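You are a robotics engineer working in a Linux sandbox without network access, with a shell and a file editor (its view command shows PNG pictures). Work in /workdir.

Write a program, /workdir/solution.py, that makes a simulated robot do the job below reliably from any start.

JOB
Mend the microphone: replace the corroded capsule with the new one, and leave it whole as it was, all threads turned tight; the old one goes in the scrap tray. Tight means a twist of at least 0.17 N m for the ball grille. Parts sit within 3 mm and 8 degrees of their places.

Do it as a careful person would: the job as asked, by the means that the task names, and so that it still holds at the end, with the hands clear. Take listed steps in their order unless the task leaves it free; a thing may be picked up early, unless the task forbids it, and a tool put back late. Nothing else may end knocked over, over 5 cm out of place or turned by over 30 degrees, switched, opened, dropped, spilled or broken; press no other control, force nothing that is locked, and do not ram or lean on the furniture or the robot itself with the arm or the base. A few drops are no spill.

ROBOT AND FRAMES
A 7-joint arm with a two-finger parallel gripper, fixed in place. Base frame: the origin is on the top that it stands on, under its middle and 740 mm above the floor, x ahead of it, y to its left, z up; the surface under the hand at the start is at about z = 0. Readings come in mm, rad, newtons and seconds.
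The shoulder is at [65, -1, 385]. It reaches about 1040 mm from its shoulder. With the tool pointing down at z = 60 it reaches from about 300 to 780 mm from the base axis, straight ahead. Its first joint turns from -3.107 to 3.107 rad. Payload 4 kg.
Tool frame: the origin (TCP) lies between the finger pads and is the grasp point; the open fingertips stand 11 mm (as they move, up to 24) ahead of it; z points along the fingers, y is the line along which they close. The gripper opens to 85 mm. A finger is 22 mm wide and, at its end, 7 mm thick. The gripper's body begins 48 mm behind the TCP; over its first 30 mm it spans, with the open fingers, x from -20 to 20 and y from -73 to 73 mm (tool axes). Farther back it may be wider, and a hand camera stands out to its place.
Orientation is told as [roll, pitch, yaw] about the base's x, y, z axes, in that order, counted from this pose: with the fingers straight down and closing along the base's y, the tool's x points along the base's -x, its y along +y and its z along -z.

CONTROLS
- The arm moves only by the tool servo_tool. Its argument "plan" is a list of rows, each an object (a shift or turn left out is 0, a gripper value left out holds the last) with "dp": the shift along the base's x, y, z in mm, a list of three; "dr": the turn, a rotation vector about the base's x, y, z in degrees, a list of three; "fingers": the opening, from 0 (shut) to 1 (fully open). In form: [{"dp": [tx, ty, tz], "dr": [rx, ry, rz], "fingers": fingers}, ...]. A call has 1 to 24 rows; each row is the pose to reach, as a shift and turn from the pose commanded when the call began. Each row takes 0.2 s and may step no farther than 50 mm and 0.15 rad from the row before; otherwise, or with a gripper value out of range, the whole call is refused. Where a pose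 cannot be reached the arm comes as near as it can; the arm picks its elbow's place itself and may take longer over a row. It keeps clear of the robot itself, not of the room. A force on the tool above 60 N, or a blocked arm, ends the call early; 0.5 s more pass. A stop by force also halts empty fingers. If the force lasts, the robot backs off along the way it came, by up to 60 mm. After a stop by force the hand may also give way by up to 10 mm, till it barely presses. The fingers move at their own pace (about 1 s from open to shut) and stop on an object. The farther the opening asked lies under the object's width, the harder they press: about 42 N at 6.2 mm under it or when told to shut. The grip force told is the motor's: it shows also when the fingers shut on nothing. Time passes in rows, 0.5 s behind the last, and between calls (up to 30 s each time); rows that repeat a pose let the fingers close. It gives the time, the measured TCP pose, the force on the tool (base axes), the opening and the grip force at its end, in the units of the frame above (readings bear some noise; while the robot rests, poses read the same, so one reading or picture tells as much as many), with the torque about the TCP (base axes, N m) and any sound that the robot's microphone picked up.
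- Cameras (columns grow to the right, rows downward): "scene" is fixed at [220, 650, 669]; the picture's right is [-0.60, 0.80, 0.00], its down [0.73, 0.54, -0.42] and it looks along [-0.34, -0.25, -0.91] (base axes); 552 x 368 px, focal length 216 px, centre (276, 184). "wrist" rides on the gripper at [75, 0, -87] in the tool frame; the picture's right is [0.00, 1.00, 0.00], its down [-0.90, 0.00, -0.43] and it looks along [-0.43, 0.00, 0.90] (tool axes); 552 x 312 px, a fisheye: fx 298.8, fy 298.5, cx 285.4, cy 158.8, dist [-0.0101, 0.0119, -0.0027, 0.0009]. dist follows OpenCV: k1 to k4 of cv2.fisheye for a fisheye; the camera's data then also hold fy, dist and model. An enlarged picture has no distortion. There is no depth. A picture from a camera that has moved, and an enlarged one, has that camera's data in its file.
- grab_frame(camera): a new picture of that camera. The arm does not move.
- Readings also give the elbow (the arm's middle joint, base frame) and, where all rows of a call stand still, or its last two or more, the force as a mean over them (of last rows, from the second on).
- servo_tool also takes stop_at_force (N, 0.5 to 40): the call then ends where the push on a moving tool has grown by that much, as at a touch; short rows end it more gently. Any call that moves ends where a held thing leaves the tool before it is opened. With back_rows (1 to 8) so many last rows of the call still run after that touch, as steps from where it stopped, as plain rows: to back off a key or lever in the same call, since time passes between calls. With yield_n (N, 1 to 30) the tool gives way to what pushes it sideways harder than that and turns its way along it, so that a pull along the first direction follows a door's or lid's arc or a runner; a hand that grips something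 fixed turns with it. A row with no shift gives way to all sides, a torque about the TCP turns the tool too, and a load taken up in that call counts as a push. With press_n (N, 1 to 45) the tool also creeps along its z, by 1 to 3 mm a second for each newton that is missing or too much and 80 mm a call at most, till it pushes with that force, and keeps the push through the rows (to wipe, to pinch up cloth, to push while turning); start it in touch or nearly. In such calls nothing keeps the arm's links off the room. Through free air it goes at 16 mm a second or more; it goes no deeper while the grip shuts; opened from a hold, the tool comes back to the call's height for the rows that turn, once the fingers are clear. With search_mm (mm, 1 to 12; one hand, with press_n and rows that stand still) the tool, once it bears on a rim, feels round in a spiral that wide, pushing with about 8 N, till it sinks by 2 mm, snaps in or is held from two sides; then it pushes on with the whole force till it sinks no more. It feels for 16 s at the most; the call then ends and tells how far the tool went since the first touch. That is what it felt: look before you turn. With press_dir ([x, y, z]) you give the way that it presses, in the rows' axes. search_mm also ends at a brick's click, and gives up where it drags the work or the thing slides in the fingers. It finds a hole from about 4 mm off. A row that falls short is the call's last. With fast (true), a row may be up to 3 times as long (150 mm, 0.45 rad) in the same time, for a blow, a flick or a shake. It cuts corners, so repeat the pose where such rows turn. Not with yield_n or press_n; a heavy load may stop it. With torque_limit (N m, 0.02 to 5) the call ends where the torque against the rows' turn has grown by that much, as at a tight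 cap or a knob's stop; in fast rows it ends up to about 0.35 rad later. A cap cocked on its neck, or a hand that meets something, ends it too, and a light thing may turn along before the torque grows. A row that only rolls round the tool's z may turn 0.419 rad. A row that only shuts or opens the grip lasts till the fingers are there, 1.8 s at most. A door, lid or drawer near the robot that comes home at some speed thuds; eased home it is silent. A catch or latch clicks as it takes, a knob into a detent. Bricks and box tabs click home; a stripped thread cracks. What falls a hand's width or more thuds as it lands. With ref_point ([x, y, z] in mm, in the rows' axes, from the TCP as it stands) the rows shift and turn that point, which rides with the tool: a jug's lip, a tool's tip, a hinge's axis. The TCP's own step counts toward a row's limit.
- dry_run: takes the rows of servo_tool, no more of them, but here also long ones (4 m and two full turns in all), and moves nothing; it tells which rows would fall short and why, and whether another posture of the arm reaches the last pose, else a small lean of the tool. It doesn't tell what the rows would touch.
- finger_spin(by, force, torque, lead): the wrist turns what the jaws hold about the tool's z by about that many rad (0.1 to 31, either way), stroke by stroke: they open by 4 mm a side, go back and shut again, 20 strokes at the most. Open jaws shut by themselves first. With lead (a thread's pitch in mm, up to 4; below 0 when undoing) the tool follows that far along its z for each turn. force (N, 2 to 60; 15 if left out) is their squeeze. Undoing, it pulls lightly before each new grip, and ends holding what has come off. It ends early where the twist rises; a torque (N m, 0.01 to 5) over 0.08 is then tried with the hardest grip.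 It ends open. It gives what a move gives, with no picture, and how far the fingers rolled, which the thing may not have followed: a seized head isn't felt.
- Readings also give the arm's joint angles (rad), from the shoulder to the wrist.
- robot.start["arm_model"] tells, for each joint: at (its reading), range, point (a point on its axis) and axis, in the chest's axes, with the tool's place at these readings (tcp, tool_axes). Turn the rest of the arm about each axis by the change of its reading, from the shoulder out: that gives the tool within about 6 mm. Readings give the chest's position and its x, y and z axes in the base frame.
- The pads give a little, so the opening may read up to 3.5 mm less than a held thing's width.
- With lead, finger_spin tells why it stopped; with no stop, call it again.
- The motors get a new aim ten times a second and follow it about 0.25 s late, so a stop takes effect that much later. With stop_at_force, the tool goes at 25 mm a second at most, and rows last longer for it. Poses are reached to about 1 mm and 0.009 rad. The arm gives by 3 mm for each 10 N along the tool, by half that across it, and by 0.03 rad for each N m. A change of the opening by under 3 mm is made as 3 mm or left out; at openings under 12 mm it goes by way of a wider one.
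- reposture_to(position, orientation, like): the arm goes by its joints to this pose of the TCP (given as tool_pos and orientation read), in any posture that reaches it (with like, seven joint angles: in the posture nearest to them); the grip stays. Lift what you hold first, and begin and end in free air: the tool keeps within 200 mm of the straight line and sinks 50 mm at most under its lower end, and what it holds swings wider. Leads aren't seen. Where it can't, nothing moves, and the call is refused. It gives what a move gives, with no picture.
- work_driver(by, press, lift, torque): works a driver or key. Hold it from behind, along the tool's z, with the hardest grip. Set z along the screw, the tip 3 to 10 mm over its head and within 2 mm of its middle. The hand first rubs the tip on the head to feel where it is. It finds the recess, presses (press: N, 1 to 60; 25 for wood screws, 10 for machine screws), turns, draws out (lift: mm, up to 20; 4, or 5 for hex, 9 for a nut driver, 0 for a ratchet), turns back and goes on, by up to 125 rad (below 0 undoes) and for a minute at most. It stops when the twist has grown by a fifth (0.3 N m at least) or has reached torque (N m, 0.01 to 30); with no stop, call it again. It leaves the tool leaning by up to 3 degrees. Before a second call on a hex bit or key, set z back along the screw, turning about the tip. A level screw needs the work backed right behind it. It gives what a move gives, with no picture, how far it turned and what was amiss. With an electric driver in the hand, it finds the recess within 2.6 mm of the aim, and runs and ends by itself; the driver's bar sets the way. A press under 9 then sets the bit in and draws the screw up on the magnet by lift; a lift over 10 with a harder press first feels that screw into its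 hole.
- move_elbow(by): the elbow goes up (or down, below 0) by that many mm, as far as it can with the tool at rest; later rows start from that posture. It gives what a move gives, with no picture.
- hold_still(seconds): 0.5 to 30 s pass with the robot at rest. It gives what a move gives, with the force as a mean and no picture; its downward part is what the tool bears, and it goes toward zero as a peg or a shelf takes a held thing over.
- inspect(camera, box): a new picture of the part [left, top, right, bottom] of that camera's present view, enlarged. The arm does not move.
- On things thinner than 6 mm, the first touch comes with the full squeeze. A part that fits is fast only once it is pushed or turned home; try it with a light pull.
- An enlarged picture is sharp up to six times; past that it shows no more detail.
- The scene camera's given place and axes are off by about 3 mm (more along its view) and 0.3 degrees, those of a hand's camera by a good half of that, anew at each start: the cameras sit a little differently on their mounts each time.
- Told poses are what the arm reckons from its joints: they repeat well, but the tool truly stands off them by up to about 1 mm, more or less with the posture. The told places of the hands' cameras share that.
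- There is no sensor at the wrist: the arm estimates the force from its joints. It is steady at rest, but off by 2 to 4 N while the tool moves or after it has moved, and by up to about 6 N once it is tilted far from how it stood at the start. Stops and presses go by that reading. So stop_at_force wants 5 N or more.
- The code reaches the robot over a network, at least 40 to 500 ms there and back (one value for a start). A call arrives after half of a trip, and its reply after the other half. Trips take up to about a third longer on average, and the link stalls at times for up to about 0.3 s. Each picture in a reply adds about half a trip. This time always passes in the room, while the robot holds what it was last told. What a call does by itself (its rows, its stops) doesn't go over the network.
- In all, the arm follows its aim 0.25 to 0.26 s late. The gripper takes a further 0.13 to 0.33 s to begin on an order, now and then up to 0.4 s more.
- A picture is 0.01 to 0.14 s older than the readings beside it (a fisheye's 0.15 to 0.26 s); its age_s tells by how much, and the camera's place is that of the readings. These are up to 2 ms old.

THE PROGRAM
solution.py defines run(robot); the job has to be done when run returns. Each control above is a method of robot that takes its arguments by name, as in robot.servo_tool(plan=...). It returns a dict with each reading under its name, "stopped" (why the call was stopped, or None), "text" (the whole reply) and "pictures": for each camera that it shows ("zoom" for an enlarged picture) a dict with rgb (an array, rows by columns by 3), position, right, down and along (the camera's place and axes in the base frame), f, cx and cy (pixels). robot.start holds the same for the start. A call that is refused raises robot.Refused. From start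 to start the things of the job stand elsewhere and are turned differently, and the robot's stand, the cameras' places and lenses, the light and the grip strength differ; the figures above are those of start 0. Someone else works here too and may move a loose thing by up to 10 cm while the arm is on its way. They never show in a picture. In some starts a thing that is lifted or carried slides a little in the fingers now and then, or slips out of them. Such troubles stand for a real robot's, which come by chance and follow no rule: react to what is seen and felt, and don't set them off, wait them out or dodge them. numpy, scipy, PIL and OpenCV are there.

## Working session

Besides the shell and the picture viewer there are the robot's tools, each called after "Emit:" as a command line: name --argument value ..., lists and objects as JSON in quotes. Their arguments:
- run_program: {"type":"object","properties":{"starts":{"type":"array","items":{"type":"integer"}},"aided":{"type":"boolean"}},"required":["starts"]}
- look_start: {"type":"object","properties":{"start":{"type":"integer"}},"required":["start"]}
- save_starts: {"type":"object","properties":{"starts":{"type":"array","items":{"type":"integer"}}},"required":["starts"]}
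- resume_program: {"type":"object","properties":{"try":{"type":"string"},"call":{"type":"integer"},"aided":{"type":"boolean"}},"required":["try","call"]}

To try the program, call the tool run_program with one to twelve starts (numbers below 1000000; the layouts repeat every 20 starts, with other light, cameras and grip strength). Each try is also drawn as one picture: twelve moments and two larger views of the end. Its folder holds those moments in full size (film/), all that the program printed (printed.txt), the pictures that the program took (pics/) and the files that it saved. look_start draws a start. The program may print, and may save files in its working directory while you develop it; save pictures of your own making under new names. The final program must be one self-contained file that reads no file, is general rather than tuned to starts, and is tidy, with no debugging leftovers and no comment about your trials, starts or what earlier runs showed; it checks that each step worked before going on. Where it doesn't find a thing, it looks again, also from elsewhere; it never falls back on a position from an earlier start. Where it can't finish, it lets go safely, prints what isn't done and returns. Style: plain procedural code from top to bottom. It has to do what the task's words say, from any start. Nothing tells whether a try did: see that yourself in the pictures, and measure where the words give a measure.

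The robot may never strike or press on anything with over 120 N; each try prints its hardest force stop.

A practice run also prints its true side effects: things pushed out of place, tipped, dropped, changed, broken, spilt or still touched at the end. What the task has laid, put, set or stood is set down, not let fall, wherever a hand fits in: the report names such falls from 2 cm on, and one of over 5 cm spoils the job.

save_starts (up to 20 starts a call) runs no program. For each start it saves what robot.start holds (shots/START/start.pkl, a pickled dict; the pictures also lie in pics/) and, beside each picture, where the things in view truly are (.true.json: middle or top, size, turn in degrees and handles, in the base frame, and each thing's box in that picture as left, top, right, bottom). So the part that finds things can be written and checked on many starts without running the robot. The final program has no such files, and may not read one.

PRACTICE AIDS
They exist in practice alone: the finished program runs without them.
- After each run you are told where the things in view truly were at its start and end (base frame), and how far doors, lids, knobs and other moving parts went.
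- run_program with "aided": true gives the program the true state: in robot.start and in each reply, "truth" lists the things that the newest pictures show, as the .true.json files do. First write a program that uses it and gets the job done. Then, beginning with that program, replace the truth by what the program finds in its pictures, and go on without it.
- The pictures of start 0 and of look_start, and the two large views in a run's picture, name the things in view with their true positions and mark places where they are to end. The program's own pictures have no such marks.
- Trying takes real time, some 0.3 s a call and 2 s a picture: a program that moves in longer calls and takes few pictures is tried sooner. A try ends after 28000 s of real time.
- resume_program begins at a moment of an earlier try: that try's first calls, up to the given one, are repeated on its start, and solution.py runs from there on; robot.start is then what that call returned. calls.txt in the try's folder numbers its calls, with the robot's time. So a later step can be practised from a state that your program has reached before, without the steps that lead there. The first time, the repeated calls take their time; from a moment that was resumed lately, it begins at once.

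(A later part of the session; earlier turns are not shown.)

```bash
cd /workdir; cat p3.py
```

```text
# ---------------------------------------------------------------- the arm

def note(job, reading):
    job.reading, job.tcp = reading, np.array(reading["tool_pos"], float)
    job.axes = Rotation.from_euler("xyz", reading["orientation"]).as_matrix() @ TOOL_DOWN
    job.heard += str(reading.get("heard", ""))
    return reading


def act(job, control, **arguments):
    return note(job, getattr(job.robot, control)(**arguments))


def attitude(heading, lean=0.0):
    return Rotation.from_euler("yz", [-lean, heading - 180.0], degrees=True).as_matrix() @ TOOL_DOWN


def split(axes):
    """An attitude as a heading and the rotation vector that then leans it."""
    turn = np.cross(-UP, axes[:, 2])
    turn *= np.radians(tilt_of(-axes[:, 2])) / (np.linalg.norm(turn) + 1e-12)
    return heading_of(Rotation.from_rotvec(-turn).apply(axes[:, 0])), turn


def angle_between(axes, other):
    return np.degrees(Rotation.from_matrix(axes @ other.T).magnitude())


def bearing(p):
    return heading_of(p - SHOULDER)


def reach_of(p):
    return float(np.linalg.norm(flat(p - SHOULDER)))


def stretch(p, axes):
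    return float(np.linalg.norm(p - axes[:, 2] * LINKS[2] - SHOULDER))


def tip_length(opening):
    return 24.3 - 13.3 * (opening / 85.0) ** 2.4


def elbow_circle(p, axes):
    """The middle of the circle on which the elbow can swing, and its radii upward and aside."""
    wrist, extent = p - axes[:, 2] * LINKS[2], stretch(p, axes)
    along, aside = (wrist - SHOULDER) / extent, level(bearing(wrist) + 90)
    foot = (LINKS[0] ** 2 - LINKS[1] ** 2 + extent ** 2) / (2 * extent)
    radius = np.sqrt(max(LINKS[0] ** 2 - foot ** 2, 1.0))
    return SHOULDER + along * foot, np.cross(along, aside) * radius, aside * radius


def swivel_of(job):
    """How far the elbow is swung aside from its highest place."""
    middle, upward, aside = elbow_circle(job.tcp, job.axes)
    spoke = np.array(job.reading["elbow"]) - middle
    return heading_of([spoke @ upward, spoke @ aside])


def shelf_room(job, p, axes, swivels=(0.0,)):
    """The room that the arm has to spare before the wall and its shelf, at the worst of these swivels."""
    if job.wall is None:
        return np.inf
    (middle, upward, aside), angles = elbow_circle(p, axes), np.radians(swivels)[:, None]
    elbows, wrist = middle + upward * np.cos(angles) + aside * np.sin(angles), p - axes[:, 2] * LINKS[2]
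    links = [(SHOULDER, elbows), (elbows, wrist), (wrist, p - axes[:, 2] * 100)]
    points = np.concatenate([np.linspace(*ends, 9).reshape(-1, 3) for ends in links])
    out, slope = (points - job.wall.point) @ job.wall.normal, (SHELF_HEIGHT - BRACE_HEIGHT) / SHELF_DEPTH
    under = (BRACE_HEIGHT + slope * out - points[:, 2]) / np.hypot(1, slope)
    return float(np.minimum(out, np.maximum(out - SHELF_DEPTH, under)).min()) - ARM_RADIUS


def off_shelf(job, p, axes):
    """The place itself, or the nearest one straight out from the wall that keeps the arm off the shelf."""
    for _ in range(80):
        if shelf_room(job, p, axes) > 12:
            break
        p = p + 5 * job.wall.normal
    return p


def way(job, start, end, axes, step):
    """Poses along a line that bends round the shelf, turning from the present attitude the way
    round that the wrist allows."""
    (h0, lean0), (h1, lean1) = split(job.axes), split(axes)
    joint = np.degrees(job.reading["joint angles"][6])
    wound = joint + wrap(h0 - bearing(start) - joint)
    turn = wrap(h1 - h0)
    if abs(turn) > 10:
        turn = wrap(h1 - bearing(end)) - wound + wrap(bearing(end) - bearing(start))
    angle = np.radians(abs(turn)) + np.linalg.norm(lean1 - lean0)
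    count = int(np.ceil(max(np.linalg.norm(end - start) / step, angle / 0.14, 1)))
    poses, last = [], start
    for t in np.arange(1, count + 1) / count:
        turned = Rotation.from_rotvec(lean0 + (lean1 - lean0) * t).as_matrix() @ attitude(h0 + turn * t)
        p = off_shelf(job, start + (end - start) * t, turned)
        poses += [(q, turned) for q in np.linspace(last, p, int(np.linalg.norm(p - last) / 40) + 2)[1:]]
        last = p
    return poses


def rows(origin, axes, poses):
    """The poses as a plan's rows. A turn that grows past half a circle keeps its sense."""
    plan, last = [], np.zeros(3)
    for p, a in poses:
        turn = Rotation.from_matrix(a @ axes.T).as_rotvec(degrees=True)
        last = min(turn, turn - 360 * unit(turn + 1e-9), key=lambda t: np.linalg.norm(t - last))
        plan.append({"dp": (p - origin).tolist(), "dr": last.tolist()})
    return plan


def safe_rows(job, poses):
    """How many of the poses one call may take before the elbow, which drifts aside as the hand
    goes and turns, could meet the shelf or be kept by it from going up again."""
    swivel, drift = swivel_of(job), 0.0
    for count, (p, axes) in enumerate(poses[:24]):
        drift = max(drift, 0.6 * angle_between(job.axes, axes) + 0.07 * np.linalg.norm(p - job.tcp))
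        arc = np.linspace(np.clip(swivel - drift, -90, 0), np.clip(swivel + drift, 0, 90), 11)
        if shelf_room(job, p, axes, arc) < 0:
            return count
    return len(poses[:24])


def follow(job, poses, **options):
    """Runs through the poses, keeping the elbow off the shelf, and returns why it stopped, if it did."""
    origin, poses = (job.tcp, job.axes), poses + poses[-1:]
    while poses:
        arc = np.linspace(0, swivel_of(job), 7)
        if abs(arc[-1]) > 4 and safe_rows(job, poses) < len(poses[:3]) and shelf_room(job, *origin, arc) > -5:
            act(job, "move_elbow", by=300)
        room_now, room_next = (shelf_room(job, *pose, [swivel_of(job)]) for pose in (origin, poses[0]))
        if room_next < min(-5, room_now):
            return "the arm comes too near the shelf"
        count = max(safe_rows(job, poses), 1)
        if act(job, "servo_tool", plan=rows(*origin, poses[:count]), **options)["stopped"]:
            return job.reading["stopped"]
        origin, poses = poses[count - 1], poses[count:]
    return ""


def move(job, target, axes=None, step=35.0):
    """Goes through free air, as near to the target as the shelf allows, and makes sure of
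    arriving with whatever is held."""
    axes = job.axes if axes is None else axes
    target = off_shelf(job, target, axes)
    for _ in range(8 if job.held else 3):
        stopped = follow(job, way(job, job.tcp, target, axes, step))
        if job.held and stopped:
            check_held(job)
        if stopped and "left the tool" not in stopped:
            break
        if not stopped and np.linalg.norm(job.tcp - target) < 2.5 and angle_between(job.axes, axes) < 1.7:
            return
    job.shunned.append((target, axes))
    if "too near the shelf" in stopped:
        nudge(job, 30 * job.wall.normal)
    raise Setback("the arm did not get there" + (stopped and ": " + stopped))


def line_up(job, target, axes):
    """Moves, then takes out what the joints' friction leaves of the error."""
    move(job, target, axes, 15.0)
    for _ in range(3):
        error = flat(target - job.tcp)
        if np.linalg.norm(error) < 0.35:
            break
        nudge(job, 0.7 * error)


def nudge(job, shift, turn=(0.0, 0.0, 0.0)):
    """Shifts the aim, whatever the tool bears on."""
    return act(job, "servo_tool", plan=[{"dp": list(map(float, shift)), "dr": list(map(float, turn))}] * 2)


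def feel(job, target, force, enough=3.0):
    """Goes toward the target till a touch and returns the way left. The force reading wanders,
    so an early stop counts only when it comes again."""
    axes, touches = job.axes, 0
    for _ in range(5):
        stopped = follow(job, way(job, job.tcp, target, axes, 4.5), stop_at_force=force)
        left = float(np.linalg.norm(job.tcp - target))
        if job.held and "left the tool" in stopped:
            check_held(job)
        else:
            touches += 1
        if not stopped or left < enough or touches == 2:
            break
    return left


def fingers(job, opening):
    for _ in range(3):
        if not act(job, "servo_tool", plan=[{"fingers": float(np.clip(opening / 85.0, 0, 1))}])["stopped"]:
            break
    return job.reading["gripper_width"]


def let_go(job):
    fingers(job, job.reading["gripper_width"] + 16)
    job.held = None


def raise_elbow(job):
    """The elbow drifts aside as the wrist turns; one posture keeps the arm's own error the same."""
    if abs(job.reading["joint angles"][2]) > 0.3:
        act(job, "move_elbow", by=300)


def lookout(place):
    """The point above a place, or near it, where the hand is clear of everything and free to turn."""
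    return flat(SHOULDER) + level(bearing(place)) * np.clip(reach_of(place), 400, 650) + UP * SURVEY_HEIGHT


def reposture(job, swing, angles):
    """Moves by the joints to a posture with the elbow in line and the wrist's last joint as it is."""
    (pitch, elbow, wrist), pitches = angles, np.degrees(np.cumsum(angles))
    wound = float(np.clip(job.reading["joint angles"][6], -2.3, 2.3))
    target = SHOULDER + sum(length * axis_at(swing, tilt) for length, tilt in zip(LINKS, pitches))
    axes = Rotation.from_euler("ZYZ", [np.radians(swing), sum(angles), np.pi - wound]).as_matrix()
    act(job, "reposture_to", position=target.tolist(),
        orientation=Rotation.from_matrix(axes @ TOOL_DOWN).as_euler("xyz").tolist(),
        like=[float(np.radians(swing)), pitch, 0.0, elbow, 0.0, wrist, wound])


def straighten(job, place):
    """Brings the raised, empty hand to the lookout over a place, with the elbow up. Where the
    robot's own mast is in the way, the arm stands up well beside it and swings over it."""
    swing = min(bearing(place), MAST_BEARING - 42)
    try:
        reposture(job, swing, WORKING)
    except job.robot.Refused:
        if np.degrees(job.reading["joint angles"][0]) > MAST_BEARING:
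            reposture(job, MAST_BEARING + 36, STANDING)
        reposture(job, swing, STANDING)
        reposture(job, swing, WORKING)
    move(job, lookout(place), attitude(split(job.axes)[0]))


def rise(job):
    """Takes the hand up out of everything's way."""
    high = 230.0 if stretch(flat(job.tcp) + UP * 230, job.axes) < WRIST_REACH else 130.0
    if job.tcp[2] < high:
        move(job, flat(job.tcp) + UP * high, step=25.0)
    if reach_of(job.tcp) > 650:
        move(job, flat(lookout(job.tcp)) + UP * max(job.tcp[2], 230.0))
    move(job, lookout(job.tcp), attitude(split(job.axes)[0]))


# ---------------------------------------------------------------- the hand camera

def camera_axes(picture):
    return np.array([picture[key] for key in ("right", "down", "along")], float).T


def with_camera(picture, position, axes):
    return dict(picture, position=position, right=axes[:, 0], down=axes[:, 1], along=axes[:, 2])


def placed(job, picture):
    """Prepares a hand camera picture, with the camera's place corrected by the calibration.
    The arm settles after a move, so the hand's pose is brought up to date from the picture."""
    job.axes = Rotation.from_matrix(camera_axes(picture) @ camera_axes(job.lens).T).as_matrix()
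    job.tcp = picture["position"] - job.axes @ job.lens["position"]
    mount = Rotation.from_rotvec(job.camera_error[3:]).as_matrix() @ camera_axes(job.lens)
    return prepare(with_camera(picture, picture["position"] + job.axes @ job.camera_error[:3], job.axes @ mount))


def snapshot(job):
    return placed(job, job.robot.grab_frame(camera="wrist")["pictures"]["wrist"])


def close_up(job, point, radius):
    """An enlarged picture of what lies within the radius of a point."""
    lens, inward = job.lens, job.axes.T @ (point - job.tcp)
    half = radius * lens["f"] / np.linalg.norm(inward - lens["position"])
    size = np.array(lens["rgb"].shape[1::-1])
    pixel = np.clip(project(lens, inward), 20, size - 20)
    box = [int(v) for v in (*np.maximum(pixel - half, 0), *np.minimum(pixel + half, size))]
    return placed(job, job.robot.inspect(camera="wrist", box=box)["pictures"]["zoom"])


def see_seated(job, name, reach=4.0, picture=None, height_slack=0.05):
    """The part as it sits on the microphone, or None."""
    middle = job.mic + UP * SEATS[name]
    picture = picture or close_up(job, middle, corners(name).max() + reach + 8)
    return recognise(name, picture, [(level_grid(middle, reach, 2.0), UP)], (3, 3, height_slack, 0.05, 0.05, 0.05))


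def see_on_top(job, name):
    """The part on the microphone, be it seated, cocked or merely lying on it, or None."""
    seat, under = job.mic + UP * SEATS[name], [part for part in job.stack if part != name][-1]
    picture = close_up(job, seat + UP * 8, corners(name).max() + 22)
    seen = recognise(name, picture, [(level_grid(seat + UP * over, 4.0, 2.0), UP) for over in (0, 3)],
                     (3, 3, 4, 2, 2, 0.05))
    if seen and seen.share > 0.8:
        return seen
    uncovered = see_seated(job, under, picture=picture)
    if uncovered and uncovered.share > 0.88:
        return None
    guesses = [(level_grid(seat + UP * over, 9.0, 3.0), axis) for over in (0, 7, 14, 21)
               for axis in [UP] + [axis_at(h, tilt) for h in range(0, 360, 45) for tilt in (13, 28)]]
    guesses += [(level_grid(job.mic + UP * (seated_top(under) + rest_height(name, axis)), 12.0, 3.0), axis)
                for axis in resting_axes(name, 30.0)]
    return recognise(name, picture, guesses, (4, 4, 4, 8, 8, 10))


def see_resting(job, name, near, reach=18.0):
    """The part as it rests near a place, whichever way up, or None."""
    if near[2] > SEATS["socket"]:
        return see_on_top(job, name)
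    picture = close_up(job, near, corners(name).max() + reach + 6)
    guesses = [(level_grid(flat(near) + UP * rest_height(name, axis), reach, 3.0), axis)
               for axis in resting_axes(name, 30.0 if name == "grille" else 15.0)]
    seen = recognise(name, picture, guesses, (5, 5, 4, 6, 6, 10))
    if seen is None:
        return None
    steady = min((0.0, GRIPS[name].lying, 180.0), key=lambda tilt: abs(tilt - tilt_of(seen.axis)))
    axis = axis_at(heading_of(seen.axis), steady)
    drop = rest_height(name, axis) - seen.middle[2]
    if abs(steady - tilt_of(seen.axis)) > 8 or drop < -3.5:
        return seen
    ray = seen.middle - picture["position"]
    return fit_edges(name, picture, seen.middle + ray * drop / ray[2], axis, np.eye(3), (3, 3, 0.05, 0.05, 0.05, 5))


def held_pose(job):
    return job.tcp + job.axes @ job.held.middle, job.axes @ job.held.axis


def see_held(job):
    """The held part's middle and axis in the tool's axes, or None. It has most likely stayed or
    slid along the fingers, so turned poses are tried only where that fits badly."""
    name = job.held.name
    picture = close_up(job, held_pose(job)[0], corners(name).max() + 16)
    if name == "filter":
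        picture["right"] = picture["right"] * min(1.0, job.reading["gripper_width"] / job.held.width)
    middle, axis = held_pose(job)
    shifts = grid_around(np.zeros(3), level(0) / 2, UP, 12.0, 0.8)
    middles, unlikely = middle + shifts @ job.axes.T, np.abs(shifts) @ [0.012, 0.0, 0.002]
    best, best_merit = None, 0.0
    for turn in (0, -5, 5, -10, 10, -16, 16, -24, 24, -33, 33):
        turned = Rotation.from_rotvec(job.axes[:, 1] * np.radians(turn)).apply(axis)
        score = edge_match(name, picture, middles, turned) + 0.5 * colour_match(name, picture, middles, turned)
        fit = fit_edges(name, picture, middles[np.argmax(score - unlikely)], turned, job.axes,
                        (2, 1, 3, 0.05, 4 if turn else 0.05, 0.05))
        merit = fit.share - (0.08 + abs(turn) / 300 if turn else 0) * (2 if name == "grille" else 1)
        if fit.found and merit > best_merit:
            best, best_merit = fit, merit
        if best_merit > 0.84:
            break
    return best and (job.axes.T @ (best.middle - job.tcp), job.axes.T @ best.axis)


def check_held(job):
    """Follows a part that has slid in the fingers; gives up one that has slipped out. A rigid part
    also shows in the opening. What counts is the change since the first sighting, which takes
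    the camera's own error out."""
    held = job.held
    apart = job.reading["gripper_width"] > held.width - 11
    seen = see_held(job) if apart else None
    if seen is None and apart and held.name != "filter":
        return
    if seen is None:
        job.held, job.lost = None, held.name
        raise Setback(f"the {held.name} is no longer in the fingers")
    middle, axis = seen
    if held.bias is None:
        held.bias = (middle - held.middle) * (np.linalg.norm(middle - held.middle) < 2.5)
    slide, ray = middle - held.bias - held.middle, unit(middle - job.lens["position"])
    depth = slide[0] / ray[0]
    along_fingers = slide[2] - depth * ray[2]
    if abs(depth) > 2.2 or axis @ held.axis < np.cos(np.radians(3)):
        held.middle, held.axis = held.middle + slide * [1, 0, 1], axis
    elif abs(along_fingers) > 0.6:
        held.middle = held.middle + UP * along_fingers


# ---------------------------------------------------------------- the table

def cell_of(job, points):
    cells = np.rint((points[..., :2] - job.cells[0, 0, :2]) / CELL).astype(int)
    return tuple(np.moveaxis(np.clip(cells, 0, len(job.cells) - 1), -1, 0))


def distances(job, point):
    return np.linalg.norm(job.cells - flat(point), axis=-1)


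def map_table(job, pictures):
    """Notes which cells show bare mat or the holder's plate from any side, and where the tray stands."""
    if job.pictures:
        job.once_clear = job.once_clear | job.bare | job.vacated | tray_cells(job)
    job.pictures, job.vacated, bare, plate = pictures, False, False, False
    for picture in pictures:
        tint, inside, job.cells = top_view(picture, job.mic, MAP_REACH, 0.0)
        bare = bare | ndimage.binary_opening(inside & (likeness(tint, "mat") > 0.6), iterations=2)
        tint, inside, _ = top_view(picture, job.mic, MAP_REACH, 8.0)
        plate = plate | (inside & is_orange(tint))
    job.bare = ~ndimage.binary_opening(~bare)
    job.plate = ndimage.binary_closing(plate | job.bare) & ~job.bare & (distances(job, job.mic) < 80)
    job.tray = next(filter(None, (spot_tray(picture, job.mic) for picture in pictures)), None)


def find_wall(job):
    """The bench's front edge is the mat's longest straight border nearby; the wall stands across from it."""
    sides = np.array([level(heading) for heading in range(360)])
    extents = job.cells[job.bare & (distances(job, job.mic) < MAP_REACH)][::5] @ sides.T
    borders = np.percentile(extents, 99.8, axis=0)
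    front = np.sum(extents > borders - 12, axis=0).argmax()
    job.wall = SimpleNamespace(point=sides[front] * (borders[front] - BENCH_DEPTH), normal=sides[front])


def hidden_by(job, name):
    """The cells that a resting part hides from the nearest of the survey's eyes."""
    middle = job.places[name].middle
    eye = min((picture["position"] for picture in job.pictures), key=lambda p: np.linalg.norm(p - middle))
    return np.linalg.norm(np.cross(middle - eye, unit(job.cells - eye)), axis=-1) < size_of(name) + 9


def tray_cells(job):
    cells = np.zeros(job.bare.shape, np.uint8)
    if job.tray:
        cv2.fillConvexPoly(cells, np.stack(cell_of(job, job.tray.box)[::-1], 1).astype(np.int32), 1)
    return cells > 0


def relief(job, without=None):
    """How high things may stand over each cell, a margin included; 0 over bare mat."""
    from_mic, tray = distances(job, job.mic), tray_cells(job)
    taken = ndimage.binary_opening(~job.bare & ~job.plate)
    heights = taken * np.minimum(12 + 2.2 * CELL * ndimage.distance_transform_edt(taken), 275.0)
    heights *= ~(job.vacated | (hidden_by(job, without) if without in job.places else np.False_))
    heights[job.plate] = 9
    heights[(taken & (from_mic < 48) & ~job.once_clear) | (from_mic < 24)] = 45
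    for name in job.stack:
        heights[from_mic < corners(name)[:, 0].max()] = seated_top(name)
    heights[ndimage.binary_dilation(tray, iterations=3) & (heights > 24) & (from_mic > 48)] = 24
    heights[tray] = 24
    heights[ndimage.binary_erosion(tray, iterations=2)] = 4
    for name, place in job.places.items():
        if name != without:
            heights[distances(job, place.middle) < size_of(name)] = place.middle[2] + rest_height(name, -place.axis)
    return ndimage.maximum_filter(heights, size=5)


def hull(opening, held=None):
    """Points all over the hand and the wrist, and over what is held, in the tool's axes."""
    half, knuckle = opening / 2, 58 + 0.18 * opening
    boxes = [((-11, 11), (half, half + 8), (-15, tip_length(opening))),
             ((-13, 13), (half, half + 17), (-20, 3)),
             ((-15, 15), (half, 40 + 0.38 * opening), (-48, -20)),
             ((-20, 20), (0, knuckle), (-90, -48)),
             ((-78, 40), (0, 22), (-105, -58)),
             ((-40, 40), (0, 40), (-150, -72)),
             ((40, 98), (0, 18), (-112, -84)),
             ((40, 92), (0, 48), (-178, -142)),
             ((-48, 48), (0, 48), (-360, -150))]
    points = []
    for box in boxes:
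        ticks = [np.linspace(low, high, int((high - low) / 11) + 2) for low, high in box]
        points.append(np.stack(np.meshgrid(*ticks), -1).reshape(-1, 3))
    points += [p * [1, -1, 1] for p in points]
    if held:
        angles = np.linspace(0, 2 * np.pi, 16, endpoint=False)
        body = np.concatenate([ring(r, h, angles) for r, h in corners(held.name)])
        points.append(held.middle + body @ axes_around(held.axis))
    return np.concatenate(points)


def headroom(job, heights, points, p, axes):
    """How far each point of the hand in this pose stays above the things under it."""
    world = p + points @ axes.T
    under = heights[cell_of(job, world)]
    return np.where(under > 0, world[:, 2] - under, 99.0)


def crossing(job, target, axes):
    """The poses of the lowest level way to above the target that keeps well over everything."""
    heights, points = relief(job), hull(job.reading["gripper_width"], job.held)
    clearance = 60.0 if np.linalg.norm(flat(target - job.tcp)) > 40 else 10.0
    top = max(job.tcp[2], target[2])
    while True:
        poses = way(job, flat(job.tcp) + UP * top, flat(target) + UP * top, axes, 10.0)
        lowest = min(top + (points @ a[2]).min() for _, a in poses)
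        if top >= SURVEY_HEIGHT or (lowest > clearance
                                    and all(headroom(job, heights, points, p, a).min() > 15 for p, a in poses)):
            return poses
        top += 10.0


def in_reach(job, target, axes):
    """Whether the arm can travel to the target."""
    poses = crossing(job, target + UP * 40, axes)
    top = poses[0][0][2]
    poses = [(flat(job.tcp) + UP * top, job.axes), *poses[::-(len(poses) // 10 + 1)][::-1], (target, axes)]
    return "every row is in reach" in job.robot.dry_run(plan=rows(job.tcp, job.axes, poses))["text"]


def travel(job, target, axes):
    """Goes up as far as the things on the way ask, across, and down to the target."""
    top = crossing(job, target, axes)[0][0][2]
    if top > job.tcp[2] + 1:
        move(job, flat(job.tcp) + UP * top, step=25.0)
    move(job, flat(target) + UP * top, axes)
    if top > target[2] + 1:
        move(job, target, axes, 25.0)


def look_round(job, place):
    """Pictures of the table, taken from above a place toward four sides."""
    if job.tcp[2] < SURVEY_HEIGHT - 40:
        rise(job)
    side = 1 if job.reading["joint angles"][6] > 0 else -1
    for turn in (135, 45, -45, -135):
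        move(job, lookout(place), attitude(bearing(place) + side * turn))
        yield snapshot(job)


def look_further(job, place):
    """Like look_round, for a place that the arm may not get over: it looks from as near as it comes."""
    try:
        move(job, lookout(place), attitude(bearing(place)))
    except Setback:
        place = job.tcp
    return list(look_round(job, place))


def survey(job, further=()):
    pictures = list(look_round(job, job.mic))
    map_table(job, pictures + [picture for place in further for picture in look_further(job, place)])


def candidates(job, name, least=0.5):
    """Poses at which the last survey's pictures look like the part, the best first. It is looked
    for where its main colour shows, and above all where something has come since an earlier survey."""
    edge_near = ndimage.distance_transform_edt(~job.bare) * CELL
    likely = (edge_near > 4) & (edge_near < 50) & (distances(job, job.mic) > 28)
    for other, place in job.places.items():
        if other != name:
            likely &= distances(job, place.middle) > size_of(other)
    likely[1::2], likely[:, 1::2] = False, False
    spots, size, tray = job.cells[likely], corners(name)[:, 0].max(), tray_cells(job)
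    tinted, seen_by = 0.0, 0.0
    for picture in job.pictures:
        tint, inside = sample(picture["tint"], project(picture, spots + UP * 1.3 * size))
        tinted, seen_by = tinted + inside * likeness(tint, MAIN_COLOURS[name]), seen_by + inside
    newly_taken = job.once_clear & ~ndimage.binary_dilation(tray, iterations=4)
    spots = spots[(tinted > 0.2 * seen_by) | newly_taken[likely]]
    tiles, found = np.floor(spots[:, :2] / 60).astype(int), []
    for tile in np.unique(tiles, axis=0):
        near = spots[np.all(tiles == tile, axis=1)]
        views = sorted(job.pictures, key=lambda p: -colour_match(name, p, near + UP * size, UP).max())[:2]
        if colour_match(name, views[0], near + UP * size, UP).max() < 0.3:
            continue
        cells = cell_of(job, near)
        for axis in resting_axes(name, 45.0 if name == "grille" else 30.0):
            middles = near + UP * (rest_height(name, axis) + 4.0 * tray[cells][:, None])
            score = np.mean([colour_match(name, picture, middles, axis) for picture in views], axis=0)
            score += 0.25 * job.once_clear[cells]
            found.append((score.max(), SimpleNamespace(middle=middles[score.argmax()], axis=axis)))
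    best = []
    for score, place in sorted(found, key=lambda entry: -entry[0]):
        if score > least and all(np.linalg.norm(flat(place.middle - other.middle)) > 25 for other in best):
            best.append(place)
    return best


def search(job, name):
    """Yields where the part may be: from a new look at the table, from a wider look, and then
    wherever there is a faint likeness."""
    wider, tried = [job.mic + 240 * level(bearing(job.mic) + turn) for turn in (90, 180, 270, 0)], []
    for further, least in (((), 0.5), (wider, 0.5), ((), 0.3)):
        survey(job, further)
        fresh = [place for place in candidates(job, name, least)
                 if all(np.linalg.norm(flat(place.middle - other.middle)) > 20 for other in tried)]
        tried += fresh[:5]
        yield from fresh[:5]


def whereabouts(job, name):
    """Where the part is thought to rest; if that is not known, it is looked for."""
    if job.reading["clock"] > TIME_LIMIT:
        raise Unfinished("the job is taking too long")
    if name not in job.places:
        place = next(job.searches.setdefault(name, search(job, name)), None)
        if place is None:
            job.lost = name
            raise Setback(f"the {name} is nowhere to be seen within reach")
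        job.places[name] = place
    return job.places[name]
```

```bash
cd /workdir; sed -n 1,400p p4.py
```

```text
# ---------------------------------------------------------------- picking up and setting down

def grip_point(name, place, axes, margin):
    """The TCP's place for gripping the part, with the fingertips this far over what it rests on."""
    grip = GRIPS[name]
    point = place.middle + place.axis * grip.point * (abs(place.axis @ axes[:, 1]) < 0.7)
    lowest = place.middle[2] - rest_height(name, place.axis) + margin
    ahead = tip_length(grip.width) + (lowest + 11 * abs(axes[2, 0]) - point[2]) / -axes[2, 2]
    return point - axes[:, 2] * np.clip(ahead, grip.ahead, tip_length(grip.width) - 2)


def width_across(name, axis):
    """The part's width between the fingers, with its axis given in the tool's axes."""
    sideways = np.array([np.hypot(axis[0], axis[2]), 0.0, axis[1]])
    return rest_height(name, sideways) + rest_height(name, -sideways)


def weigh(job, heights, points, p, heading, lean, leeway=0.0):
    """The option of holding the hand so, with a cost: infinite where it would not reach, would
    come lower than the relief by more than the leeway, or would bring the arm near the shelf."""
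    axes, wound = attitude(heading, lean), abs(wrap(heading - bearing(p)))
    option, extent = SimpleNamespace(p=p, heading=heading, lean=lean, axes=axes, cost=np.inf), stretch(p, axes)
    if wound > (150 if abs(lean) < 10 else 100) or not (290 if leeway else 370) < extent < WRIST_REACH:
        return option
    room = headroom(job, heights, points, p, axes)
    if room.min() < -leeway:
        return option
    spare = min(shelf_room(job, p + UP * over, axes) for over in (0, 70))
    if spare > 20:
        failures = sum(np.linalg.norm(flat(p - q)) < 30 and angle_between(axes, a) < 25 for q, a in job.shunned)
        option.cost = (max(0, 30 - room.min()) / 10 + np.sqrt(np.sum(room < 0)) * 2 + max(0, 90 - spare) / 20
                       + max(0, abs(extent - 570) - 90) / 40 + max(0, 370 - extent) / 10 + wound / 100 + 2 * failures)
    return option


def cheapest(job, options):
    """The best of the options that the arm can get to, or None."""
    tried = []
    for option in sorted((o for o in options if np.isfinite(o.cost)), key=lambda o: o.cost):
        if len(tried) < 12 and all(np.linalg.norm(option.p - t.p) > 45 or angle_between(option.axes, t.axes) > 20
                                   for t in tried):
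            if in_reach(job, option.p, option.axes):
                return option
            tried.append(option)
    return None


def turning_attitudes(axis):
    """The headings and leans from which a part that is not upright can be turned toward upright."""
    half = min(tilt_of(axis), 90.0) / 2
    return [(heading_of(axis), half), (heading_of(axis) + 180, -half)]


def choose_grip(job, name, place, aim):
    """The way to take a resting part, or None. The aim is 'straight' (from right above), 'turn'
    (so that it can be set down more upright) or 'any', for which the fingers may close on it
    askew and feel their way down beside low things."""
    leans = {"straight": [0], "turn": [45, -45], "any": [0, 20, -20, 40, -40]}[aim]
    standing = not 8 < tilt_of(place.axis) < 172
    first = bearing(place.middle) if standing else heading_of(place.axis)
    attitudes = [(first + turn, lean) for turn in range(0, 360, 15) for lean in leans]
    if aim == "turn" and not standing:
        attitudes = turning_attitudes(place.axis)
    fits = [(18, 2.5)]
    if aim == "any":
        fits = [(spare, margin) for spare in (18, 10) for margin in (2.5, 0.35 * GRIPS[name].width)]
    heights, options = relief(job, without=name), []
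    for heading, lean in attitudes:
        axes = attitude(heading, lean)
        width, askew = width_across(name, axes.T @ place.axis), abs(place.axis @ axes[:, 1])
        for spare, margin in fits if name == "grille" or not 0.52 < askew < 0.96 else ():
            option = weigh(job, heights, hull(width + spare), grip_point(name, place, axes, margin),
                           heading, lean, 22.0 * (aim == "any"))
            option.cost += abs(lean) / 20 + (lean > 0) + 3 * (askew > 0.2) + (18 - spare + margin) / 3
            option.opening, option.margin = width + spare, margin
            options.append(option)
    return cheapest(job, options)


def close_on(job, name, place):
    """Shuts the fingers on the part and notes how it sits in them: they square up all but the
    round grille. The foam filter is only pinched."""
    axis = job.axes.T @ place.axis
    if name != "grille" or abs(axis[1]) < 0.2:
        axis = unit(axis * ([0, 1, 0] if abs(axis[1]) > 0.7 else [1, 0, 1]))
    width, middle = width_across(name, axis), job.axes.T @ (place.middle - job.tcp) * [1, 0, 1]
    if not -11 < fingers(job, width - max(GRIPS[name].squeeze, 3.0 * (name in job.stack))) - width < 4:
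        let_go(job)
        job.lost = name
        raise Setback(f"the fingers missed the {name}")
    job.held = SimpleNamespace(name=name, middle=middle, axis=axis, width=width, bias=None)


def pick_up(job, name, upright):
    """Finds the part and takes it. With upright, the grip is one from right above if it stands
    on its foot and else one that can turn it; returns whether it is the former."""
    for _ in range(24):
        place = whereabouts(job, name)
        stands = tilt_of(place.axis) < 8
        wanted = choose_grip(job, name, place, "straight" if stands else "turn") if upright else None
        grip = wanted or choose_grip(job, name, place, "any")
        seen = None
        if grip:
            fingers(job, grip.opening)
            travel(job, grip.p + UP * (24 + grip.opening / 2), grip.axes)
            seen = see_resting(job, name, place.middle)
        if seen is None:
            job.shunned += [(grip.p, grip.axes)] if grip else []
            del job.places[name]
            continue
        job.places[name] = seen
        job.searches.pop(name, None)
        if np.linalg.norm(seen.middle - place.middle) > 6 or seen.axis @ place.axis < np.cos(np.radians(7)):
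            continue
        turn = wrap(heading_of(seen.axis) - heading_of(place.axis)) if 30 < tilt_of(seen.axis) < 150 else 0.0
        axes = attitude(grip.heading + turn, grip.lean)
        target = grip_point(name, seen, axes, grip.margin)
        line_up(job, target + UP * (10 + grip.opening / 2), axes)
        if feel(job, target, 7.0) > 3:
            job.shunned.append((target, axes))
            move(job, job.tcp + UP * 40)
            continue
        close_on(job, name, seen)
        job.vacated |= hidden_by(job, name)
        del job.places[name]
        check_held(job)
        move(job, job.tcp + UP * 25, step=10.0)
        return bool(wanted) and stands
    raise Setback(f"the {name} could not be taken")


def resting_lean(job):
    """The lean that brings the held part to the most upright way of resting within easy reach."""
    axis = job.held.axis
    if abs(axis[1]) > 0.19:
        return 0.0
    in_hand, lying = np.degrees(np.arctan2(axis[0], -axis[2])), GRIPS[job.held.name].lying
    leans = [wrap(tilt - in_hand) for tilt in (0.0, lying, -lying, 180.0)]
    return next((lean for lean in leans if abs(lean) < 53), min(leans, key=abs))


def touchdown(job, spot, axes):
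    """The TCP's place at which the held part rests on this spot."""
    return spot + UP * rest_height(job.held.name, axes @ job.held.axis) - axes @ job.held.middle


def turning_cost(job, heights, points, spot, axis):
    """What it will cost to take the held part up again for turning, if it is laid down so or a little off."""
    name = job.held.name
    place = SimpleNamespace(middle=spot + UP * rest_height(name, axis), axis=axis)
    return min(max(weigh(job, heights, points, grip_point(name, place, attitude(heading + off, lean), 2.5) - UP * 6,
                         heading + off, lean).cost for off in (-7, 7)) + (lean > 0)
               for heading, lean in turning_attitudes(axis))


def choose_spot(job):
    """The way to set the held part on a roomy bare spot near the microphone. The round grille
    is rather kept from the bench's front edge."""
    heights, lean = relief(job), resting_lean(job)
    room = ndimage.distance_transform_edt(heights == 0) * CELL
    spots, room = job.cells[::6, ::6].reshape(-1, 3), room[::6, ::6].ravel()
    reach = np.linalg.norm(spots - flat(SHOULDER), axis=1)
    costs = (np.linalg.norm(spots - job.mic, axis=1) + 0.3 * np.linalg.norm(spots - flat(job.tcp), axis=1)
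             + 4 * np.maximum(0, 85 - room) + 2.5 * np.maximum(0, abs(reach - 560) - 50)) / 25
    if job.held.name == "grille":
        costs += np.maximum(0, (spots - job.mic) @ job.wall.normal) / 40
    costs[(room < 45) | (reach < 400) | (reach > 690)] = np.inf
    points, options, least = hull(job.reading["gripper_width"] + 18, job.held), [], np.inf
    for index in np.argsort(costs)[:min(400, np.isfinite(costs).sum())]:
        if costs[index] > least + 1.5:
            break
        spot = spots[index]
        for heading in bearing(spot) + np.arange(-135, 136, 15):
            option = weigh(job, heights, points, touchdown(job, spot, attitude(heading, lean)), heading, lean)
            option.cost, option.spot = option.cost + costs[index], spot
            axis = option.axes @ job.held.axis
            if np.isfinite(option.cost) and 30 < tilt_of(axis) < 150:
                option.cost += min(turning_cost(job, heights, points, spot, axis), 25.0)
            options.append(option)
            least = min(least, option.cost)
    best = cheapest(job, options)
    if best is None:
        raise Setback(f"no room is seen on the table for the {job.held.name}")
    return best


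def is_bare(job, spot):
    """Whether the hand camera shows mat at the spot, beside the held part and the fingers."""
    picture = snapshot(job)
    points = level_grid(spot, 36.0, 4.0)
    rays = unit(points - picture["position"]) @ job.axes
    tint, inside = sample(picture["tint"], project(picture, points))
    shown = inside & (rays[:, 0] / rays[:, 2] > -0.42)
    return np.sum(shown & (likeness(tint, "mat") < 0.2)) < 12


def put_down(job, spot, axes):
    """Lowers the held part onto the spot and lets go there, unless something is in the way."""
    name = job.held.name
    move(job, touchdown(job, spot, axes) + UP * 10, axes)
    if feel(job, touchdown(job, spot, axes) - UP * (1.0 if name == "filter" else 3.0), 5.0, 6.0) > 10:
        job.shunned.append((job.tcp, axes))
        move(job, job.tcp + UP * 40)
        return False
    middle, axis = held_pose(job)
    axis = UP if tilt_of(axis) < 15 else axis
    job.places[name] = SimpleNamespace(middle=flat(middle) + UP * (spot[2] + rest_height(name, axis)), axis=axis)
    let_go(job)
    move(job, job.tcp + UP * 45, step=15.0)
    return True


def set_down(job):
    """Sets the held part on a free spot of the table, as upright as this grip allows. Each way
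    that was tried counts against choosing it again, so the same regrasp does not go on for ever."""
    for _ in range(4):
        option = choose_spot(job)
        job.shunned.append((option.p, option.axes))
        travel(job, option.p + UP * 70, option.axes)
        if is_bare(job, option.spot):
            move(job, option.p + UP * 18, option.axes, 20.0)
            check_held(job)
            if put_down(job, option.spot, attitude(option.heading, resting_lean(job))):
                return
        survey(job)
    raise Setback(f"the {job.held.name} could not be set down")


def pick_upright(job, name):
    """Ends holding the part from right above, after standing it on its foot if need be."""
    for _ in range(6):
        if pick_up(job, name, upright=True):
            return
        set_down(job)
    raise Setback(f"the {name} could not be stood upright")


# ---------------------------------------------------------------- the scrap tray

def over_tray(job, point):
    return bool(job.tray) and cv2.pointPolygonTest(job.tray.box, tuple(map(float, point[:2])), True) > 8


def go_over_tray(job):
    """Finds the tray and takes the hand over it, leaning where the tray is far; returns that attitude."""
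    for further in (None, (), (), [job.mic + 240 * level(bearing(job.mic) + turn) for turn in (90, 270, 0)], ()):
        if job.tray is None and further is not None:
            survey(job, further)
        if job.tray is None:
            continue
        middle, heights = job.tray.middle, relief(job, without="old capsule")
        points = hull(GRIPS["old capsule"].width + 16, job.held)
        options = []
        for heading in bearing(middle) + np.arange(-135, 136, 15):
            for lean in (0, -15, -30, -45, 15, 30):
                axes = attitude(heading, lean)
                p = touchdown(job, middle + UP * 5, axes) if job.held else middle + UP * 45
                options.append(weigh(job, heights, points, p, heading, lean))
                options[-1].cost += abs(lean) / 20
        option = cheapest(job, options)
        if option is None:
            raise Setback("the hand cannot get into the scrap tray")
        travel(job, option.p - option.axes[:, 2] * 150, option.axes)
        job.tray = spot_tray(snapshot(job), middle)
        if job.tray and np.linalg.norm(job.tray.middle - middle) < 12:
            return option.axes
        job.tray = None
    raise Setback("the scrap tray is nowhere to be seen")


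def put_in_tray(job):
    """Sets the held part down on the scrap tray's floor."""
    axes = go_over_tray(job)
    floor = job.tray.middle + UP * 4
    move(job, touchdown(job, floor, axes) + UP * 32, axes, 25.0)
    check_held(job)
    if not put_down(job, floor, axes):
        raise Setback("something is in the way in the scrap tray")


def is_in_tray(job):
    """Whether the hand camera shows the old capsule within the tray's walls."""
    go_over_tray(job)
    seen = see_resting(job, "old capsule", job.tray.middle + UP * 16, 45.0)
    if seen:
        job.places["old capsule"] = seen
    return bool(seen) and over_tray(job, seen.middle)


# ---------------------------------------------------------------- finding the microphone

def sight_grille(job, picture, reach):
    """One sighting of the grille for the calibration: where the camera was and where it saw it."""
    seen = see_seated(job, "grille", reach, picture, height_slack=2.0)
    if seen:
        job.sightings.append((picture["position"], job.axes, seen.middle - picture["position"]))
    return seen


def calibrate(job):
    """Solves for the microphone's axis and the hand camera's mounting error from the sightings."""
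    def misses(x):
        grille, turn = np.array([x[0], x[1], SEATS["grille"]]), Rotation.from_rotvec(x[5:])
        terms = [x[2:5] / 1.8, x[5:] / np.radians(0.2)]
        for eye, axes, sight in job.sightings:
            sight = axes @ turn.apply(axes.T @ sight)
            miss = eye + axes @ x[2:5] + sight - grille
            terms += [np.cross(miss, unit(sight)) / (0.0015 * np.linalg.norm(sight)),
                      [miss @ unit(sight) / (1e-4 * sight @ sight)]]
        return np.concatenate(terms)

    x = least_squares(misses, np.concatenate([job.mic[:2], np.zeros(6)]), loss="soft_l1", f_scale=2.0,
                      x_scale=[1] * 5 + [0.005] * 3).x
    job.mic, job.camera_error = flat(x), x[2:]


def holder_leads(job):
    """Places where the holder may be: from the first pictures, then from a sweep of the table."""
    def ranked(pictures):
        found = [lead for picture in pictures for lead in spot_holders(prepare(dict(picture)))]
        return [middle for _, middle in sorted(found, key=lambda lead: -lead[0])[:3]]

    first = bearing(job.tcp)
    yield from ranked(job.robot.start["pictures"].values())
    for turn in (0, 25, -25):
        yield from ranked(look_further(job, SHOULDER + 480 * level(first + turn)))


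def find_microphone(job):
    """Finds the microphone, calibrates the hand camera on its grille and maps the table."""
    if job.stack:
        return
    for job.mic in holder_leads(job):
        job.sightings = []
        straighten(job, job.mic)
        side = 1 if job.reading["joint angles"][6] > 0 else -1
        move(job, lookout(job.mic), attitude(bearing(job.mic) + side * 135))
        seen = sight_grille(job, close_up(job, job.mic + UP * SEATS["grille"], 85), 50.0)
        if seen:
            job.mic = flat(seen.middle)
            break
    else:
        raise Unfinished("the microphone is nowhere to be seen")
    pictures = []
    for picture in look_round(job, job.mic):
        sight_grille(job, picture, 6.0)
        pictures.append(picture)
    for turn, back in ((-135, 0), (-45, 55), (45, 0), (135, 55)):
        heading = bearing(job.mic) + side * turn
        move(job, job.mic + UP * 205 - level(heading) * back, attitude(heading))
        sight_grille(job, close_up(job, job.mic + UP * SEATS["grille"], 38), 6.0)
    if len(job.sightings) < 6:
        raise Setback("the grille cannot be made out")
    calibrate(job)
    map_table(job, pictures)
    find_wall(job)
    job.stack = ["socket", "old capsule", "filter", "grille"]
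    for place in candidates(job, "new capsule")[:1]:
        job.places["new capsule"] = place


# ---------------------------------------------------------------- work at the microphone

def work_attitude(job, lean=0.0):
    return attitude(bearing(job.mic), lean)


def hover(job, name):
    """Holds the open hand over the part's seat."""
    fingers(job, GRIPS[name].width + 22)
    travel(job, job.mic + UP * (SEATS[name] + 65), work_attitude(job))
    raise_elbow(job)


def sits(job, name, seen, play):
    """Whether the part was seen upright on the microphone's axis, at most this far over its seat."""
    return (bool(seen) and tilt_of(seen.axis) < 6.5 and -2.5 < seen.middle[2] - SEATS[name] < play
            and np.linalg.norm(flat(seen.middle) - job.mic) < 3.5)


def is_home(job, name):
    hover(job, name)
    return sits(job, name, see_on_top(job, name), 1.8)


def check_top(job, name):
    """Looks for the part on the microphone; notes it as seated, or as a loose part if it is askew."""
    seen = see_on_top(job, name)
    if sits(job, name, seen, 2.5 if name == "filter" else 5.5):
        job.stack.append(name)
    elif seen:
        job.places[name] = seen
    return bool(seen)


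def grip_seated(job, name):
    """Takes hold of the uppermost part on the microphone."""
    hover(job, name)
```

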